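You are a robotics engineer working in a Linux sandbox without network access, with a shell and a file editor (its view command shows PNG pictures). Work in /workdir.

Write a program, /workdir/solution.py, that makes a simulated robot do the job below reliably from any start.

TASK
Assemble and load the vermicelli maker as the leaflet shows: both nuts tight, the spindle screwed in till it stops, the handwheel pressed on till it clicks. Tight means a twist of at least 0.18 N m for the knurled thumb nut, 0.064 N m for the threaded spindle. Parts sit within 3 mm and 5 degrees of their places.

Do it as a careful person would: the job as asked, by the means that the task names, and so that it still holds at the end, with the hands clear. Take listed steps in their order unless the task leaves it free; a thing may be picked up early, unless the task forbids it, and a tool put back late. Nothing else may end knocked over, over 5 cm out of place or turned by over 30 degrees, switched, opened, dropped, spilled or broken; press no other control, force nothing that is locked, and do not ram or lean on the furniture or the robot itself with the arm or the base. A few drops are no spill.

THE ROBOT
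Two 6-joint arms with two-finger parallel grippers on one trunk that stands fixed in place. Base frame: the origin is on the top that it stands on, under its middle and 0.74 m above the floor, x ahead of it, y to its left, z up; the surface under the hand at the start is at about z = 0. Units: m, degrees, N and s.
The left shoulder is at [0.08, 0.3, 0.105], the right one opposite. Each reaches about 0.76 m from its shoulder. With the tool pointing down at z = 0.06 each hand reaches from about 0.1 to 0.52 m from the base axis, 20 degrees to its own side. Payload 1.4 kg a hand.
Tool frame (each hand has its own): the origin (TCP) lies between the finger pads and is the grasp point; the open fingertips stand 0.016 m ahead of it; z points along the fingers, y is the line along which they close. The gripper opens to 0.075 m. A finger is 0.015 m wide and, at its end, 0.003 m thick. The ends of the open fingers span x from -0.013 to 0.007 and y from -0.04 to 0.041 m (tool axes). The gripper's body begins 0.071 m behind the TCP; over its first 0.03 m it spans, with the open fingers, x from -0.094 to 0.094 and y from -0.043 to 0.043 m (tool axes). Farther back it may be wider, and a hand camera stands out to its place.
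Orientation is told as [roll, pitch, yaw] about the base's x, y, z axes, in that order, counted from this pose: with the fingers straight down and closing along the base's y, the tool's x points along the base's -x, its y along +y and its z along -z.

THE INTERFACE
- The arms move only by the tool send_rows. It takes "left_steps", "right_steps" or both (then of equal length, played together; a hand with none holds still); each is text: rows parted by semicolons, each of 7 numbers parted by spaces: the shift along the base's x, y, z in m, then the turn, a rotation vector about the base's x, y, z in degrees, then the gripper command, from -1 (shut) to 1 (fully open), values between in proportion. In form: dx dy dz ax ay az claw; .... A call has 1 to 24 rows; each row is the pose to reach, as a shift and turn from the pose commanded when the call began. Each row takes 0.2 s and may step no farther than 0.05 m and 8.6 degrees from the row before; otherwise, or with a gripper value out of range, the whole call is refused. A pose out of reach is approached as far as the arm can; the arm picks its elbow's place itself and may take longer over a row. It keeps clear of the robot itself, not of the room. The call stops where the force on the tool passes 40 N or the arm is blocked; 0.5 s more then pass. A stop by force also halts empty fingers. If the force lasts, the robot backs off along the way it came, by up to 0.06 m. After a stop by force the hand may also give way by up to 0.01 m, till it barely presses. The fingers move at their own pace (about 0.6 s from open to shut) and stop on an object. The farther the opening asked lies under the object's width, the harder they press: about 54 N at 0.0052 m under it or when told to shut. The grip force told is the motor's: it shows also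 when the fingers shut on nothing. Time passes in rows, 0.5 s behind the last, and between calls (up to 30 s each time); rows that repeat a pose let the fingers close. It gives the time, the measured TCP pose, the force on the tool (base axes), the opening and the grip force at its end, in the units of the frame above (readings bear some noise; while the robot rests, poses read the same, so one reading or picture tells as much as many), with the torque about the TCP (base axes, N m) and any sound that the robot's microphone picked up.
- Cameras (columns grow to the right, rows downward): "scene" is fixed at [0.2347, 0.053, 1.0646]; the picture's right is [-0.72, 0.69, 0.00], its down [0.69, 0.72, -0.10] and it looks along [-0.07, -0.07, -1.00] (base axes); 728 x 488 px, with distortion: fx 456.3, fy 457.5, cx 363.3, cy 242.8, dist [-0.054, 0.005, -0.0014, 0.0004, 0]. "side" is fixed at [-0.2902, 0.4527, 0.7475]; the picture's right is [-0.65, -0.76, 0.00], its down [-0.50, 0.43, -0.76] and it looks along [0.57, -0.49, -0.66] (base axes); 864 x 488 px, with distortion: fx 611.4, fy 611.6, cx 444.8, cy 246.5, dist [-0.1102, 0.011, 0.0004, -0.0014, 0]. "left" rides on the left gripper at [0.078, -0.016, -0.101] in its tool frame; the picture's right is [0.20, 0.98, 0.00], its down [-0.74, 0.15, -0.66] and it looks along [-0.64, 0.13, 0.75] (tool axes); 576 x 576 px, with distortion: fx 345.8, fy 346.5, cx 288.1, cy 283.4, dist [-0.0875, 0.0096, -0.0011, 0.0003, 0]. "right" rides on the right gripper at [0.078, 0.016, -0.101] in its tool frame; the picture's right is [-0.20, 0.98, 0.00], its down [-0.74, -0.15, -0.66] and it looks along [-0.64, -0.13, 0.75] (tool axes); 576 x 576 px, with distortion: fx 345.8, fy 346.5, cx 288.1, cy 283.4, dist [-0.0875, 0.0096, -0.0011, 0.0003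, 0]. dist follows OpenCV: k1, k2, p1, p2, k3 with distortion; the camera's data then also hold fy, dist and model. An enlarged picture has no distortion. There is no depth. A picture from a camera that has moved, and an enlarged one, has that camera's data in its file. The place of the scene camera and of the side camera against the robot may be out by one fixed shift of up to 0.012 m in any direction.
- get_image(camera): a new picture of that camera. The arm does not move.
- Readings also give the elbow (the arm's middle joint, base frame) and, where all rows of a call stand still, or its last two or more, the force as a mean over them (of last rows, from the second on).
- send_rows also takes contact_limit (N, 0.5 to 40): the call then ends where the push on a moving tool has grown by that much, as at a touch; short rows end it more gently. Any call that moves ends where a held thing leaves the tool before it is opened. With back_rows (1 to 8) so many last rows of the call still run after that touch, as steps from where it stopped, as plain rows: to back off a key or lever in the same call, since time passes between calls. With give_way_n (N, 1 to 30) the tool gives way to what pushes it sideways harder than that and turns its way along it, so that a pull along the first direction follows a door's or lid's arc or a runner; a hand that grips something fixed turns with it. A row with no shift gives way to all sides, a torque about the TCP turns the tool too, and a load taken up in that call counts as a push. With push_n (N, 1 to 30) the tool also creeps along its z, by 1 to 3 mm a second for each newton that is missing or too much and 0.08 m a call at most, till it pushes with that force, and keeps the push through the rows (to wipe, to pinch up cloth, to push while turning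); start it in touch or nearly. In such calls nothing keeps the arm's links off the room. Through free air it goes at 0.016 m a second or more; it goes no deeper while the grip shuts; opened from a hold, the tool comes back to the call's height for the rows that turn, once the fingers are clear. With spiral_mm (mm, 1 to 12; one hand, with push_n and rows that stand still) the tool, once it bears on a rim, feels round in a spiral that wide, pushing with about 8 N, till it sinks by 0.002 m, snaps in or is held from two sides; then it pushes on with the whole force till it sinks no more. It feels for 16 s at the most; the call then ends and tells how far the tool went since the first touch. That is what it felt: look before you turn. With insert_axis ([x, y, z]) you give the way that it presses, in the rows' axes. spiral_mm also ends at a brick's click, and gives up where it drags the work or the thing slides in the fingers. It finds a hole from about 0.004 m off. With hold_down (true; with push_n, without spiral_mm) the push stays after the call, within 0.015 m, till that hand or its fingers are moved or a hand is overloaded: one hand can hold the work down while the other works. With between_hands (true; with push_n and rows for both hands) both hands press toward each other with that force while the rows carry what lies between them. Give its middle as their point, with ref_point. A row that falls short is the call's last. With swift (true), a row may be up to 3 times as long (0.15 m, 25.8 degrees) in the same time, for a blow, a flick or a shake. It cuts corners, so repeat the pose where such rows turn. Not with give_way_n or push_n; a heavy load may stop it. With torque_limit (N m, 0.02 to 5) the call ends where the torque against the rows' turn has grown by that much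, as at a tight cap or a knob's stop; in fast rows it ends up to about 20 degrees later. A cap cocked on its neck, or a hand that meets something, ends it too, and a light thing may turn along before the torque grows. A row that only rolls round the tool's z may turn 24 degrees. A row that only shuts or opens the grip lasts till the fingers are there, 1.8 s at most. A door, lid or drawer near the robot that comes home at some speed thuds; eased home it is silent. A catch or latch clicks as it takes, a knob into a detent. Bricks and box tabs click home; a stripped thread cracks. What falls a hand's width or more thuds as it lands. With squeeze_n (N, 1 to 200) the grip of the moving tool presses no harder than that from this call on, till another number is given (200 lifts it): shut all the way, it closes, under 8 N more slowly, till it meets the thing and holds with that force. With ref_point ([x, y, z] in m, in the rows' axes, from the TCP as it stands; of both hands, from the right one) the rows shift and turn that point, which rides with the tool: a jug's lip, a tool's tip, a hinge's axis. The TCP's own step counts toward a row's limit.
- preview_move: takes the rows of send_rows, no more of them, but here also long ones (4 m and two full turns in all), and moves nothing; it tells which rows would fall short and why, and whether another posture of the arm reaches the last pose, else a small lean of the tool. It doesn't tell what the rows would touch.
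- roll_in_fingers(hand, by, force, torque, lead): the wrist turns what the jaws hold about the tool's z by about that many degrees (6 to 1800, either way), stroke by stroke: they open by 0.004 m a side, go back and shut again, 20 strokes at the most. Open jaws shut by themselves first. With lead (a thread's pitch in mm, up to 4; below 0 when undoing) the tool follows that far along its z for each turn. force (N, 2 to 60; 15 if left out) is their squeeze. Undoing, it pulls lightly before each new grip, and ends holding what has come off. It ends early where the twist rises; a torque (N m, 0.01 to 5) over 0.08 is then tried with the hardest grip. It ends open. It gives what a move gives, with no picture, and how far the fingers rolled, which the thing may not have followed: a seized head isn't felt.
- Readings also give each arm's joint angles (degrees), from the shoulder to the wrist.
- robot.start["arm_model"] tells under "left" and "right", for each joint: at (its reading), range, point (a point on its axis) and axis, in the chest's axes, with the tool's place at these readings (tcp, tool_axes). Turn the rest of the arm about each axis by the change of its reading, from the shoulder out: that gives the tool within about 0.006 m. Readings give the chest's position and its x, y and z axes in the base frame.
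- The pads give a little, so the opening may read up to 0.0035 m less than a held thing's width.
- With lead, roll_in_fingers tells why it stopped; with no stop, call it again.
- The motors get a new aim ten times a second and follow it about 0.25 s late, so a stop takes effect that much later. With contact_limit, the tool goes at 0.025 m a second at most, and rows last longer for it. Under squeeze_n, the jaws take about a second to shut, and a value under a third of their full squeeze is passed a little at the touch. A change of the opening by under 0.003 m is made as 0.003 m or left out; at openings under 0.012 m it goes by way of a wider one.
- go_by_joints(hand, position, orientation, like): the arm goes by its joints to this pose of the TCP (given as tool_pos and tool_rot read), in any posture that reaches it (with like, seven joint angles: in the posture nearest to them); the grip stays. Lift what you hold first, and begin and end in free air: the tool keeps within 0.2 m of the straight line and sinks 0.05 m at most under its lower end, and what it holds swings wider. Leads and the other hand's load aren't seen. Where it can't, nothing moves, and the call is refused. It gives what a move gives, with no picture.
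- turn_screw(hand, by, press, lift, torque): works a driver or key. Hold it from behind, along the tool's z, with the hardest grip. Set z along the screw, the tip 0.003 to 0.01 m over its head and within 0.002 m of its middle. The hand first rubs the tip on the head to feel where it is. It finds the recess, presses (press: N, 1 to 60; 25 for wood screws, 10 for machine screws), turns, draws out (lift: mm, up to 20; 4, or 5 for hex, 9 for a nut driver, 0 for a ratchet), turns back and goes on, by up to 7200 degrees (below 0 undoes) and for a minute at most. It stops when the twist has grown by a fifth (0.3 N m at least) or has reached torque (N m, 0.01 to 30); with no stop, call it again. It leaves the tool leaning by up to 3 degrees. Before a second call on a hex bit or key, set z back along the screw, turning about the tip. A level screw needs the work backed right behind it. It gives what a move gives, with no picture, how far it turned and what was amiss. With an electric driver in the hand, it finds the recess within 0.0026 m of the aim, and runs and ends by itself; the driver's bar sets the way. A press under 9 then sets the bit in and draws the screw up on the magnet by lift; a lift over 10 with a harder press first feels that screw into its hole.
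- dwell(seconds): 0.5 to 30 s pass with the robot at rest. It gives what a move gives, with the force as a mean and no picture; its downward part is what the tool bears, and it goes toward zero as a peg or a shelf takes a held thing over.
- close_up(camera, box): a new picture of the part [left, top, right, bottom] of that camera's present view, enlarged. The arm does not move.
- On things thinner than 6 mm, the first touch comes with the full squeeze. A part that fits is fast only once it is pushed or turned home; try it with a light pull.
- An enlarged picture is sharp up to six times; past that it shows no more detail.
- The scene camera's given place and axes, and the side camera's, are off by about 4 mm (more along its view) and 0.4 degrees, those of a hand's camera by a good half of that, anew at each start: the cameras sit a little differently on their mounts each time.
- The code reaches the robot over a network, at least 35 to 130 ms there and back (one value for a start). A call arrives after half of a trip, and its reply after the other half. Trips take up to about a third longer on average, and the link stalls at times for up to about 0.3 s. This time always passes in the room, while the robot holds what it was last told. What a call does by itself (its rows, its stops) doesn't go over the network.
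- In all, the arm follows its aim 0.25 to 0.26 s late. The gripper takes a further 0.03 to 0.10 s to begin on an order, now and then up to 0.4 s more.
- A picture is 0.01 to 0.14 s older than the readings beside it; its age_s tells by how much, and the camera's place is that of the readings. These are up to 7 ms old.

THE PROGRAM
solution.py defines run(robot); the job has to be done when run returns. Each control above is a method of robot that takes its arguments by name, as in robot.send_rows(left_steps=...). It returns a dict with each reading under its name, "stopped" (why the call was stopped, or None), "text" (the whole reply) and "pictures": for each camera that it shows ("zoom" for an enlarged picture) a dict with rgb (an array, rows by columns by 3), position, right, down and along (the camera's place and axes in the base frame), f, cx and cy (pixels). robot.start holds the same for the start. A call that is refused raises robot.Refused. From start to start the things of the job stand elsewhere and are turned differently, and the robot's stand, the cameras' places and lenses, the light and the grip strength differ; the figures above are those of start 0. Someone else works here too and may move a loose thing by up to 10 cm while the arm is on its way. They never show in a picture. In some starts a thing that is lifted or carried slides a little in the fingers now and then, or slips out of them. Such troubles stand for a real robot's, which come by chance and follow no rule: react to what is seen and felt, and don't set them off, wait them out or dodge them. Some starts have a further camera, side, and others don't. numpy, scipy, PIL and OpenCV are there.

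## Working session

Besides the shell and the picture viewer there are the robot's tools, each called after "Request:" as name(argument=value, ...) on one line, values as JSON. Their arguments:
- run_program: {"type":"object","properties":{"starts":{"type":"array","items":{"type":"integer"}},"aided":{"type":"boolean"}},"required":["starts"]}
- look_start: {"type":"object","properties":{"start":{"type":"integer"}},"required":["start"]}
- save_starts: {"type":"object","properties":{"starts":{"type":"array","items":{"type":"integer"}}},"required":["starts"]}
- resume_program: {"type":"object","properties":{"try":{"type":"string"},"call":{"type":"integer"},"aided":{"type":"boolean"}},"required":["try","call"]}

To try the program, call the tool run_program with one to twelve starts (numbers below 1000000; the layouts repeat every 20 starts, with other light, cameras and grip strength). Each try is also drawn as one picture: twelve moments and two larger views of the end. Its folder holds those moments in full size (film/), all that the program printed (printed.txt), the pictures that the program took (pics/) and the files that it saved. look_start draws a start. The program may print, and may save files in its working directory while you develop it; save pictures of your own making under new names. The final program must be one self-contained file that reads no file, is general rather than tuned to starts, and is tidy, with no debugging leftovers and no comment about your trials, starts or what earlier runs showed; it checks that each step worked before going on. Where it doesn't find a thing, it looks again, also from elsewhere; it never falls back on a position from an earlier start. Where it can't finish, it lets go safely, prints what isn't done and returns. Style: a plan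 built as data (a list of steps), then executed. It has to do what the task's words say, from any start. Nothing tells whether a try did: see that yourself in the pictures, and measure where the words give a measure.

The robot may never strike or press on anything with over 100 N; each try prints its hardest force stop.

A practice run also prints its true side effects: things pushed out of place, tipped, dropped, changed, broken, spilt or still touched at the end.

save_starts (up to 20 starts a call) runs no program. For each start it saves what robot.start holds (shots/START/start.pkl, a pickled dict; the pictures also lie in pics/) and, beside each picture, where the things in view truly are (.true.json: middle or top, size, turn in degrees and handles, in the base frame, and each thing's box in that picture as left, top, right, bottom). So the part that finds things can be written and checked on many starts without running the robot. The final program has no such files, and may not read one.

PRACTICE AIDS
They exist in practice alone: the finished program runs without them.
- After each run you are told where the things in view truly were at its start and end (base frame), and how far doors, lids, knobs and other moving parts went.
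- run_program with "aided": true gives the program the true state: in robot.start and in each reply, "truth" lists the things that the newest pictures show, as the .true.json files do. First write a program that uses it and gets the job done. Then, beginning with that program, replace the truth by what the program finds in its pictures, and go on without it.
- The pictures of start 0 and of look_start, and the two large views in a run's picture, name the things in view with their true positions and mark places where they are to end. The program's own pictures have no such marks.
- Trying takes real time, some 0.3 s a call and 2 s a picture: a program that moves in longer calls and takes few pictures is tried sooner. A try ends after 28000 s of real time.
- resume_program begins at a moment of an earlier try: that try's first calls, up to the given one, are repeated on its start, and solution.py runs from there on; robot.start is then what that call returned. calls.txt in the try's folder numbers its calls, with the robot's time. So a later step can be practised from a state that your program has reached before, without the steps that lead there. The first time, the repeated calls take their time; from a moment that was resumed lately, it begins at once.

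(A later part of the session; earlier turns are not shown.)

```bash
cd /workdir/work; ls -la; wc -l p*.py
```

```text
total 35020
drwxr-xr-x 2 agent agent    4096 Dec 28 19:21 .
drwxr-xr-x 8 agent agent    4096 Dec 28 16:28 ..
-rw-r--r-- 1 agent agent 3736521 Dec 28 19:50 a.png
-rw-r--r-- 1 agent agent   22215 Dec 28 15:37 all.txt
-rw-r--r-- 1 agent agent 2786097 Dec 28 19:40 b.png
-rwxr-xr-x 1 agent agent     227 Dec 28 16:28 build.sh
-rw-r--r-- 1 agent agent 2845994 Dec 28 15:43 c.png
-rw-r--r-- 1 agent agent  163407 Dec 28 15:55 cal.pkl
-rw-r--r-- 1 agent agent 4111174 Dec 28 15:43 d.png
-rw-r--r-- 1 agent agent    1850 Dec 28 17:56 dbg.py
-rw-r--r-- 1 agent agent    3232 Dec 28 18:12 dev.py
-rw-r--r-- 1 agent agent 4468971 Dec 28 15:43 e.png
-rw-r--r-- 1 agent agent     232 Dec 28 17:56 ed.py
-rw-r--r-- 1 agent agent    1692 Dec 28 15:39 kin.py
-rw-r--r-- 1 agent agent 2274926 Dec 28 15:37 m0.png
-rw-r--r-- 1 agent agent 2261344 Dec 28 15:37 m12.png
-rw-r--r-- 1 agent agent 2264184 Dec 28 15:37 m16.png
-rw-r--r-- 1 agent agent 2187528 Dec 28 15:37 m4.png
-rw-r--r-- 1 agent agent 2398244 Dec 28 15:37 m8.png
-rw-r--r-- 1 agent agent     488 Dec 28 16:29 m_a.py
-rw-r--r-- 1 agent agent     680 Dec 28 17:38 m_b.py
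-rw-r--r-- 1 agent agent    2020 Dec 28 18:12 m_c.py
-rw-r--r-- 1 agent agent    1256 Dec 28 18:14 m_d.py
-rw-r--r-- 1 agent agent    2392 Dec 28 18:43 m_nut.py
-rw-r--r-- 1 agent agent    3154 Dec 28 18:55 m_sp.py
-rw-r--r-- 1 agent agent    1317 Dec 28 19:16 m_sv.py
-rw-r--r-- 1 agent agent    1692 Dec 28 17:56 main1.py
-rw-r--r-- 1 agent agent    3368 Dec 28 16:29 mock.py
-rw-r--r-- 1 agent agent     796 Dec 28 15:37 mont.py
-rw-r--r-- 1 agent agent    3773 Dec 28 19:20 old_p8_stub.txt
-rw-r--r-- 1 agent agent    2865 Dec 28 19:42 p1_geom.py
-rw-r--r-- 1 agent agent    7987 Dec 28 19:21 p2_shape.py
-rw-r--r-- 1 agent agent    5469 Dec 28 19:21 p3_parts.py
-rw-r--r-- 1 agent agent    9184 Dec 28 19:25 p4_view.py
-rw-r--r-- 1 agent agent    5440 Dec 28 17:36 p5_chain.py
-rw-r--r-- 1 agent agent   11996 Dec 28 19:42 p6_arm.py
-rw-r--r-- 1 agent agent    5994 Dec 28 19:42 p7_cell.py
-rw-r--r-- 1 agent agent   20233 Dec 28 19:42 p8_find.py
-rw-r--r-- 1 agent agent   17139 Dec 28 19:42 p9_job.py
-rw-r--r-- 1 agent agent    1969 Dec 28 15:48 probe2.py
-rw-r--r-- 1 agent agent    2696 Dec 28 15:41 probe_lib.py
-rw-r--r-- 1 agent agent     584 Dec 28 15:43 sheet.py
-rw-r--r-- 1 agent agent     683 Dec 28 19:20 sv.py
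-rw-r--r-- 1 agent agent    1489 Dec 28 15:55 t_cal.py
-rw-r--r-- 1 agent agent     881 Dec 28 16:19 t_clear.py
-rw-r--r-- 1 agent agent    1308 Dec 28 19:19 t_col.py
-rw-r--r-- 1 agent agent    1639 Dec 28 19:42 t_det.py
-rw-r--r-- 1 agent agent    1422 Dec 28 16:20 t_err.py
-rw-r--r-- 1 agent agent    1453 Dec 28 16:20 t_f.py
-rw-r--r-- 1 agent agent     346 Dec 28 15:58 t_g3.py
-rw-r--r-- 1 agent agent     518 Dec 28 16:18 t_g4.py
-rw-r--r-- 1 agent agent     531 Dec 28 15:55 t_grip.py
-rw-r--r-- 1 agent agent     892 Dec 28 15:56 t_grip2.py
-rw-r--r-- 1 agent agent    1491 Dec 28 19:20 t_leaf.py
-rw-r--r-- 1 agent agent    2682 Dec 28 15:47 t_parts.py
-rw-r--r-- 1 agent agent     372 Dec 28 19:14 t_sc.py
-rw-r--r-- 1 agent agent     271 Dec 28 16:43 t_self.py
-rw-r--r-- 1 agent agent     865 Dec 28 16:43 t_self2.py
-rw-r--r-- 1 agent agent    1014 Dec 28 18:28 t_self3.py
-rw-r--r-- 1 agent agent    1623 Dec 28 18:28 t_self4.py
-rw-r--r-- 1 agent agent    1903 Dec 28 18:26 t_self5.py
-rw-r--r-- 1 agent agent     774 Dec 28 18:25 t_self6.py
-rw-r--r-- 1 agent agent    1074 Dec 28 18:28 t_self7.py
-rw-r--r-- 1 agent agent    1329 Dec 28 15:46 t_stand.py
-rw-r--r-- 1 agent agent    1027 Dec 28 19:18 t_top.py
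-rw-r--r-- 1 agent agent     625 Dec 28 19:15 t_tuck.py
-rw-r--r-- 1 agent agent 3123416 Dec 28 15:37 z1.png
-rw-r--r-- 1 agent agent 2892448 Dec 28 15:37 z2.png
  107 p1_geom.py
  177 p2_shape.py
  130 p3_parts.py
  176 p4_view.py
  113 p5_chain.py
  231 p6_arm.py
  123 p7_cell.py
  371 p8_find.py
  336 p9_job.py
   29 probe2.py
   51 probe_lib.py
 1844 total
```

```bash
cd /workdir/work; cat p1_geom.py p2_shape.py p3_parts.py
```

```text
import functools
import itertools
from collections import Counter
from dataclasses import dataclass

import cv2
import numpy as np
from scipy.optimize import least_squares
from scipy.spatial import ConvexHull
from scipy.spatial.transform import Rotation

UP = np.array([0.0, 0.0, 1.0])
TOOL_DOWN = np.diag([-1.0, 1.0, -1.0])


# ---------------------------------------------------------------- poses

def unit(v):
    v = np.asarray(v, float)
    return v / max(np.linalg.norm(v), 1e-12)


def rot(vector):
    """Rotation matrix of a rotation vector in degrees."""
    return cv2.Rodrigues(np.radians(np.asarray(vector, float)))[0]


def rotvec(matrix):
    return Rotation.from_matrix(matrix[:3, :3]).as_rotvec(degrees=True)


def pose(position=(0, 0, 0), rotation=None):
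    out = np.eye(4)
    out[:3, 3] = position
    if rotation is not None:
        out[:3, :3] = rotation
    return out


def inv(T):
    return pose(-T[:3, :3].T @ T[:3, 3], T[:3, :3].T)


def apply(T, points):
    return np.asarray(points, float) @ T[:3, :3].T + T[:3, 3]


def shifted(T, shift):
    return pose(T[:3, 3] + shift, T[:3, :3])


def turned(T, vector, about=None):
    """T turned by a rotation vector (degrees, outer axes) about a point, by default its own origin."""
    about = T[:3, 3] if about is None else np.asarray(about, float)
    R = rot(vector)
    return pose(about + R @ (T[:3, 3] - about), R @ T[:3, :3])


def swing(a, b):
    """The shortest rotation vector (degrees) that takes direction a to direction b."""
    axis = np.cross(a, b)
    return unit(axis) * np.degrees(np.arctan2(np.linalg.norm(axis), np.dot(a, b)))


def angle(a, b):
    return np.degrees(np.arctan2(np.linalg.norm(np.cross(a, b)), np.dot(a, b)))


def upright(position, axis=UP):
    return pose(position, rot(swing(UP, unit(axis))))


def leaning(yaw, lean):
    """Tool axes: fingers down, then leaning forward by lean, then heading turned by yaw."""
    return rot([0, 0, yaw]) @ rot([0, -lean, 0]) @ TOOL_DOWN


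def wrap(degrees, period=360.0):
    return (degrees + period / 2) % period - period / 2


def difference(a, b):
    """Shift (m) and turn (degrees) that lead from pose b to pose a."""
    return np.r_[a[:3, 3] - b[:3, 3], np.degrees(cv2.Rodrigues(a[:3, :3] @ b[:3, :3].T)[0].ravel())]


def between(a, b, share):
    step = difference(b, a) * share
    return turned(shifted(a, step[:3]), step[3:])


def tilt(T):
    return angle(T[:3, 2], UP)


def heading(direction):
    return np.degrees(np.arctan2(direction[1], direction[0]))


def levelled(T, position):
    """T at another position, with its z axis swung upright."""
    return pose(position, rot(swing(T[:3, 2], UP)) @ T[:3, :3])


def from_segment(points, a, b):
    share = np.clip((points - a) @ (b - a) / np.dot(b - a, b - a), 0, 1)
    return np.linalg.norm(points - a - np.outer(share, b - a), axis=1)


# ---------------------------------------------------------------- shapes

FAR = 0.04


class Shape:
    """A thing as solids (which hide and collide) and the edges that a camera sees of it. Built in mm."""

    def __init__(self):
        self.tubes, self.hulls, self.corners = [], [], []
        self.rings, self.limbs, self.lines, self.hoops = [], [], [], []
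        self.low, self.high = np.full(3, np.inf), np.full(3, -np.inf)

    def cover(self, points):
        self.low = np.minimum(self.low, np.min(points, axis=0) / 1000)
        self.high = np.maximum(self.high, np.max(points, axis=0) / 1000)
        return self

    def ring(self, z, r, at=(0, 0)):
        self.rings.append(np.array([*at, z, r]) / 1000)
        return self

    def limb(self, z0, z1, r, at=(0, 0)):
        self.limbs.append(np.array([*at, z0, z1, r]) / 1000)
        return self

    def line(self, a, b):
        self.lines.append(np.array([a, b]) / 1000)
        return self

    def hoop(self, z, radius, thickness):
        self.hoops.append(np.array([z, radius, thickness]) / 1000)
        return self.tube(z - 0.7 * thickness, z + 0.7 * thickness, radius + 0.7 * thickness, radius - 0.7 * thickness)

    def tube(self, z0, z1, outer, inner=0.0, at=(0, 0)):
        self.tubes.append(np.array([*at, z0, z1, outer, inner]) / 1000)
        rim = np.add(at, outer * np.array([(np.cos(t), np.sin(t)) for t in np.arange(16) * np.pi / 8]))
        self.corners.append(np.array([(x, y, z) for x, y in rim for z in (z0, z1)]) / 1000)
        return self.cover([(at[0] - outer, at[1] - outer, z0), (at[0] + outer, at[1] + outer, z1)])

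    def round(self, z0, z1, outer, inner=0.0, at=(0, 0)):
        """A cylinder or tube with all its edges."""
        self.tube(z0, z1, outer, inner, at).limb(z0, z1, outer, at).ring(z0, outer, at).ring(z1, outer, at)
        return self.ring(z1, inner, at) if inner else self

    def hull(self, corners):
        self.hulls.append(np.unique(ConvexHull(np.array(corners) / 1000).equations.round(7), axis=0))
        self.corners.append(np.array(corners) / 1000)
        return self.cover(corners)

    def block(self, low, high, edges=True):
        corners = box_corners(low, high)
        for a, b in itertools.combinations(corners, 2):
            if edges and np.count_nonzero(a != b) == 1:
                self.line(a, b)
        return self.hull(corners)

    def edges(self, eye, step):
        """Points along the edges and outlines as seen from eye, and their directions (own frame)."""
        points, ways = [], []

        def straight(a, b):
            n = int(np.clip(np.linalg.norm(b - a) / step, 2, 60))
            points.append(a + np.outer((np.arange(n) + 0.5) / n, b - a))
            ways.append(np.tile(unit(b - a), (n, 1)))

        def circle(r):
            n = int(np.clip(2 * np.pi * r / step, 12, 96))
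            t = np.arange(n) * 2 * np.pi / n
            return np.c_[np.cos(t), np.sin(t), 0 * t], np.c_[-np.sin(t), np.cos(t), 0 * t]

        for x, y, z, r in self.rings:
            out, along = circle(r)
            points.append([x, y, z] + r * out)
            ways.append(along)
        for x, y, z0, z1, r in self.limbs:
            distance = np.hypot(eye[0] - x, eye[1] - y)
            if distance > 1.15 * r:
                for side in (-1, 1):
                    t = np.arctan2(eye[1] - y, eye[0] - x) + side * np.arccos(r / distance)
                    foot = np.array([x + r * np.cos(t), y + r * np.sin(t), z0])
                    straight(foot, foot + (z1 - z0) * UP)
        for z, radius, r in self.hoops:
            out, along = circle(radius)
            core = z * UP + radius * out
            a, b = np.sum((eye - core) * out, axis=1), eye[2] - z
            for side in (-1, 1):
                t = np.arctan2(b, a) + side * np.arccos(np.clip(r / np.hypot(a, b), 0, 1))
                points.append(core + r * (np.cos(t)[:, None] * out + np.sin(t)[:, None] * UP))
                ways.append(along)
        for a, b in self.lines:
            straight(a, b)
        return np.vstack(points), np.vstack(ways)

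    def hides(self, points, eye, grow):
        """Which points the solids, grown by so much, hide from eye (own frame)."""
        ray = eye - points
        hidden = np.zeros(len(points), bool)
        dz = np.where(np.abs(ray[:, 2]) < 1e-9, 1e-9, ray[:, 2])
        for x, y, z0, z1, outer, inner in self.tubes:
            ta, tb = (z0 - grow - points[:, 2]) / dz, (z1 + grow - points[:, 2]) / dz
            t0, t1 = np.maximum(np.minimum(ta, tb), 0), np.minimum(np.maximum(ta, tb), 1)
            p, d = points[:, :2] - (x, y), ray[:, :2]
            nearest = np.clip(-np.sum(p * d, axis=1) / (np.sum(d * d, axis=1) + 1e-12), t0, t1)
            r0, r1, least = (np.linalg.norm(p + t[:, None] * d, axis=1) for t in (t0, t1, nearest))
            hidden |= (t0 < t1) & (least < outer + grow) & (np.maximum(r0, r1) > (inner - grow if inner else -1))
        for planes in self.hulls:
            height = points @ planes[:, :3].T + planes[:, 3] - grow
            rate = ray @ planes[:, :3].T
            t = -height / np.where(np.abs(rate) < 1e-12, 1e-12, rate)
            t0 = np.where(rate <= -1e-12, t, 0).max(axis=1, initial=0)
            t1 = np.where(rate > -1e-12, t, 1).min(axis=1, initial=1)
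            hidden |= t0 < t1
        return hidden

    def distance(self, points):
        """How far each point is from the solids (own frame; below zero inside, FAR at the most)."""
        result = np.full(len(points), FAR)
        near = np.all((points > self.low - FAR) & (points < self.high + FAR), axis=1)
        if not near.any():
            return result
        points, best = points[near], result[near]
        for x, y, z0, z1, outer, inner in self.tubes:
            r = np.hypot(points[:, 0] - x, points[:, 1] - y)
            dr = np.maximum(r - outer, inner - r if inner else -1.0)
            dz = np.maximum(z0 - points[:, 2], points[:, 2] - z1)
            best = np.minimum(best, np.hypot(np.maximum(dr, 0), np.maximum(dz, 0)) + np.minimum(np.maximum(dr, dz), 0))
        for planes in self.hulls:
            best = np.minimum(best, (points @ planes[:, :3].T + planes[:, 3]).max(axis=1))
        result[near] = best
        return result


class Group:
    """Several placed shapes that act as one."""

    def __init__(self, members):
        self.members = [(shape, T, inv(T)) for shape, T in members]

    def edges(self, eye, step):
        found = [(*shape.edges(apply(back, eye), step), T) for shape, T, back in self.members]
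        return np.vstack([apply(T, p) for p, _, T in found]), np.vstack([w @ T[:3, :3].T for _, w, T in found])

    def hides(self, points, eye, grow):
        hidden = np.zeros(len(points), bool)
        for shape, _, back in self.members:
            hidden |= shape.hides(apply(back, points), apply(back, eye), grow)
        return hidden

    def distance(self, points):
        best = np.full(len(points), FAR)
        for shape, _, back in self.members:
            best = np.minimum(best, shape.distance(apply(back, points)))
        return best


def box_corners(low, high):
    return np.array(list(itertools.product(*zip(low, high))), float)


def corners_of(shape, T):
    return apply(T, box_corners(shape.low, shape.high))


def skin(pieces, spacing):
    """Points (m) spread over the faces of convex pieces (mm)."""
    points = []
    for corners in pieces:
        corners = np.array(corners, float)
        for a, b, c in corners[ConvexHull(corners).simplices]:
            n = int(max(np.linalg.norm(b - a), np.linalg.norm(c - a), np.linalg.norm(c - b)) / spacing) + 1
            i, j = np.array([(i, j) for i in range(n + 1) for j in range(n + 1 - i)]).T / n
            points.append(a + np.outer(i, b - a) + np.outer(j, c - a))
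    points = np.vstack([np.array(corners, float) for corners in pieces] + points)
    return points[np.unique(np.rint(points / spacing), axis=0, return_index=True)[1]] / 1000


# ---------------------------------------------------------------- the gripper

FINGER = ([(5, 16, 3), (-7, 16, 3), (8, -14, 9), (-31, -14, 9)],
          [(8, -14, 9), (-31, -14, 9), (11, -54, 25), (11, -64, 25), (-57, -36, 19), (-57, -64, 25)],
          [(-57, -36, 19), (-57, -64, 25), (-75, -46, 23), (-94, -51, 25), (-94, -64, 25)])
PAD = np.array([-0.0015, 0.0, 0.009])
FULL_OPENING = 0.075


def hand_pieces(gap, mirror):
    """Fingers (x, z and thickness at each corner), body, wrist and camera as convex pieces (mm, tool frame)."""
    fingers = [[(x, side * (gap / 2 + k * thick), z) for x, z, thick in piece for k in (0, 1)]
               for side in (-1, 1) for piece in FINGER]
    motor = [(-44 + 31 * np.cos(t), 31 * np.sin(t), z) for t in np.arange(8) * np.pi / 4 for z in (-84, -200)]
    stalk = [(x, mirror * y + dy, z + dz) for x, y, z in ((-16, 4, -114), (80, 16, -110)) for dy in (-5, 5) for dz in (-5, 5)]
    return fingers + [box_corners((-92, -43, -84), (6, 43, -62)), box_corners((-92, -16, -106), (-70, 16, -84)), motor,
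                      stalk, box_corners((72, mirror * 18 - 14, -126), (100, mirror * 18 + 14, -96))]


@functools.lru_cache(None)
def hand_shape(gap, mirror, with_camera):
    shape = Shape()
    for piece in hand_pieces(gap, mirror)[:None if with_camera else -2]:
        shape.hull(piece)
    return shape


@functools.lru_cache(None)
def hand_skin(gap, mirror, spacing):
    return skin(hand_pieces(gap, mirror), spacing)


def fingertip_edges():
    """The outline of the open fingers as their own camera sees it."""
    shape = Shape()
    for side in (-1, 1):
        inner = [(7.0, 37.5, 16.3), (-5.6, 37.5, 16.0), (-29.7, 37.9, -14)]
        outer = [(7.0, 39.7, 16.3), (7.0, 45.0, -12), (9.0, 51.7, -33)]
        for a, b in [inner[:2], inner[1:], outer[:2], outer[1:]]:
            shape.line(np.multiply(a, (1, side, 1)), np.multiply(b, (1, side, 1)))
    return shape


# ---------------------------------------------------------------- the things of the job (mm, origin under the middle)

POST = 58
HOLDER = (-5, -75)


def stand_shape():
    shape = Shape().block((-59.4, -84.4, 0), (59.4, 84.4, 12.5)).tube(40, 50, 35.9, 20.8).tube(50, 56, 35.9, 29)
    for z, r in ((56, 35.9), (56, 29), (50, 29), (50, 20.8), (40, 20.8), (40, 35.9)):
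        shape.ring(z, r)
    for side in (-1, 1):
        at = (0, side * POST)
        shape.tube(12, 141, 7, at=at).limb(50, 141, 7, at).ring(141, 7, at)
        shape.tube(141, 162, 4, at=at).limb(141, 162, 4, at).ring(163, 3, at)
        shape.block((-13, min(side * 33, side * 72), 40), (13, max(side * 33, side * 72), 50), edges=False)
    return shape


def board_shape():
    return Shape().block((-129.7, -112.2, 0), (129.7, 112.2, 8))


def rack_shape():
    """The board with the spindle's holder and the crossbar's rests."""
    shape = board_shape().round(8, 38, 17.8, 6.6, HOLDER)
    return shape.block((65, 28.5, 8), (115, 35.5, 16)).block((65, -35.5, 8), (115, -28.5, 16))


def leaflet_shape():
    sheet = [(0, -212, 0), (0, 212, 0), (145, 212, 259), (145, -212, 259)]
    shape = Shape().hull(sheet + [(193, -212, 0), (193, 212, 0)])
    for k in range(4):
        shape.line(sheet[k - 1], sheet[k])
    return shape


SHAPES = {
    "stand": stand_shape(),
    "board": board_shape(),
    "rack": rack_shape(),
    "leaflet": leaflet_shape(),
    "die": Shape().tube(0, 18, 28.5, 25.5).tube(0, 4, 28.2).limb(2, 18, 28.5)
                  .ring(18, 28.5).ring(18, 25.5).ring(4, 25.5).ring(0, 27.5),
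    "barrel": Shape().round(0, 68, 25, 22.3).ring(0, 22.3),
    "dough": Shape().tube(3, 55, 21).tube(0, 58, 18).limb(3, 55, 21).ring(58, 18).ring(0, 18).ring(55, 21).ring(3, 21),
    "piston": Shape().round(1.5, 9, 21.4).tube(0, 9, 19.9).ring(0, 19.9).round(9, 23, 7.5),
    "crossbar": Shape().block((-14, -75, 0), (14, 75, 10)).round(10, 16, 12.5, 6.5)
                       .ring(10, 4.8, (0, POST)).ring(10, 4.8, (0, -POST)),
    "nut": Shape().round(5, 16, 13.8, 4.2).round(0, 5, 9).ring(0, 4.2),
    "spindle": Shape().round(0, 10, 4.7).round(10, 64, 5.8).round(64, 80.3, 12.7).round(80.3, 91, 4.9)
                      .tube(91, 94, 3.3).ring(94, 3.3),
    "handwheel": Shape().hoop(5, 37, 4.75).tube(0, 26, 11.1).limb(10, 26, 11.1).ring(26, 10.9),
}


@dataclass
class Grip:
    """How a part may be held: the lowest fingertip corner stands floor above its foot (m, degrees, N)."""
    floor: float
    width: float
    leans: tuple
    squeeze: float = 200.0
    sideways: tuple = (0.0,)
    spins: tuple = tuple(range(-180, 180, 15))
    turning: tuple = ()
    lift: float = 0.035

    def tool(self, spin, lean, sideways):
        """The tool's pose in the part's frame."""
        R = leaning(spin, lean)
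        position = R[:, 1] * sideways - R @ PAD
        position[2] = self.floor - min((R @ [x, 0, 0.016])[2] for x in (0.005, -0.007))
        return pose(position, R)


GRIPS = {
    "die": Grip(0.008, 0.003, (0, 5, 10), sideways=(-0.027, 0.027)),
    "barrel": Grip(0.044, 0.050, (10, 15, 20, 25)),
    "dough": Grip(0.038, 0.042, (10, 20, 30, 40), squeeze=4.0),
    "piston": Grip(0.011, 0.015, (10, 15, 20, 25, 30)),
    "crossbar": Grip(0.002, 0.028, (15, 20, 25, 30, 35), spins=(-90, 90)),
    "nut": Grip(0.0035, 0.028, (10, 15, 20, 25, 30), turning=(20, 25, 30, 35)),
    "spindle": Grip(0.0645, 0.026, (25, 30, 35, 40), turning=(30, 35, 40, 45), lift=0.045),
    "handwheel": Grip(0.011, 0.022, (25, 30, 35)),
}
```

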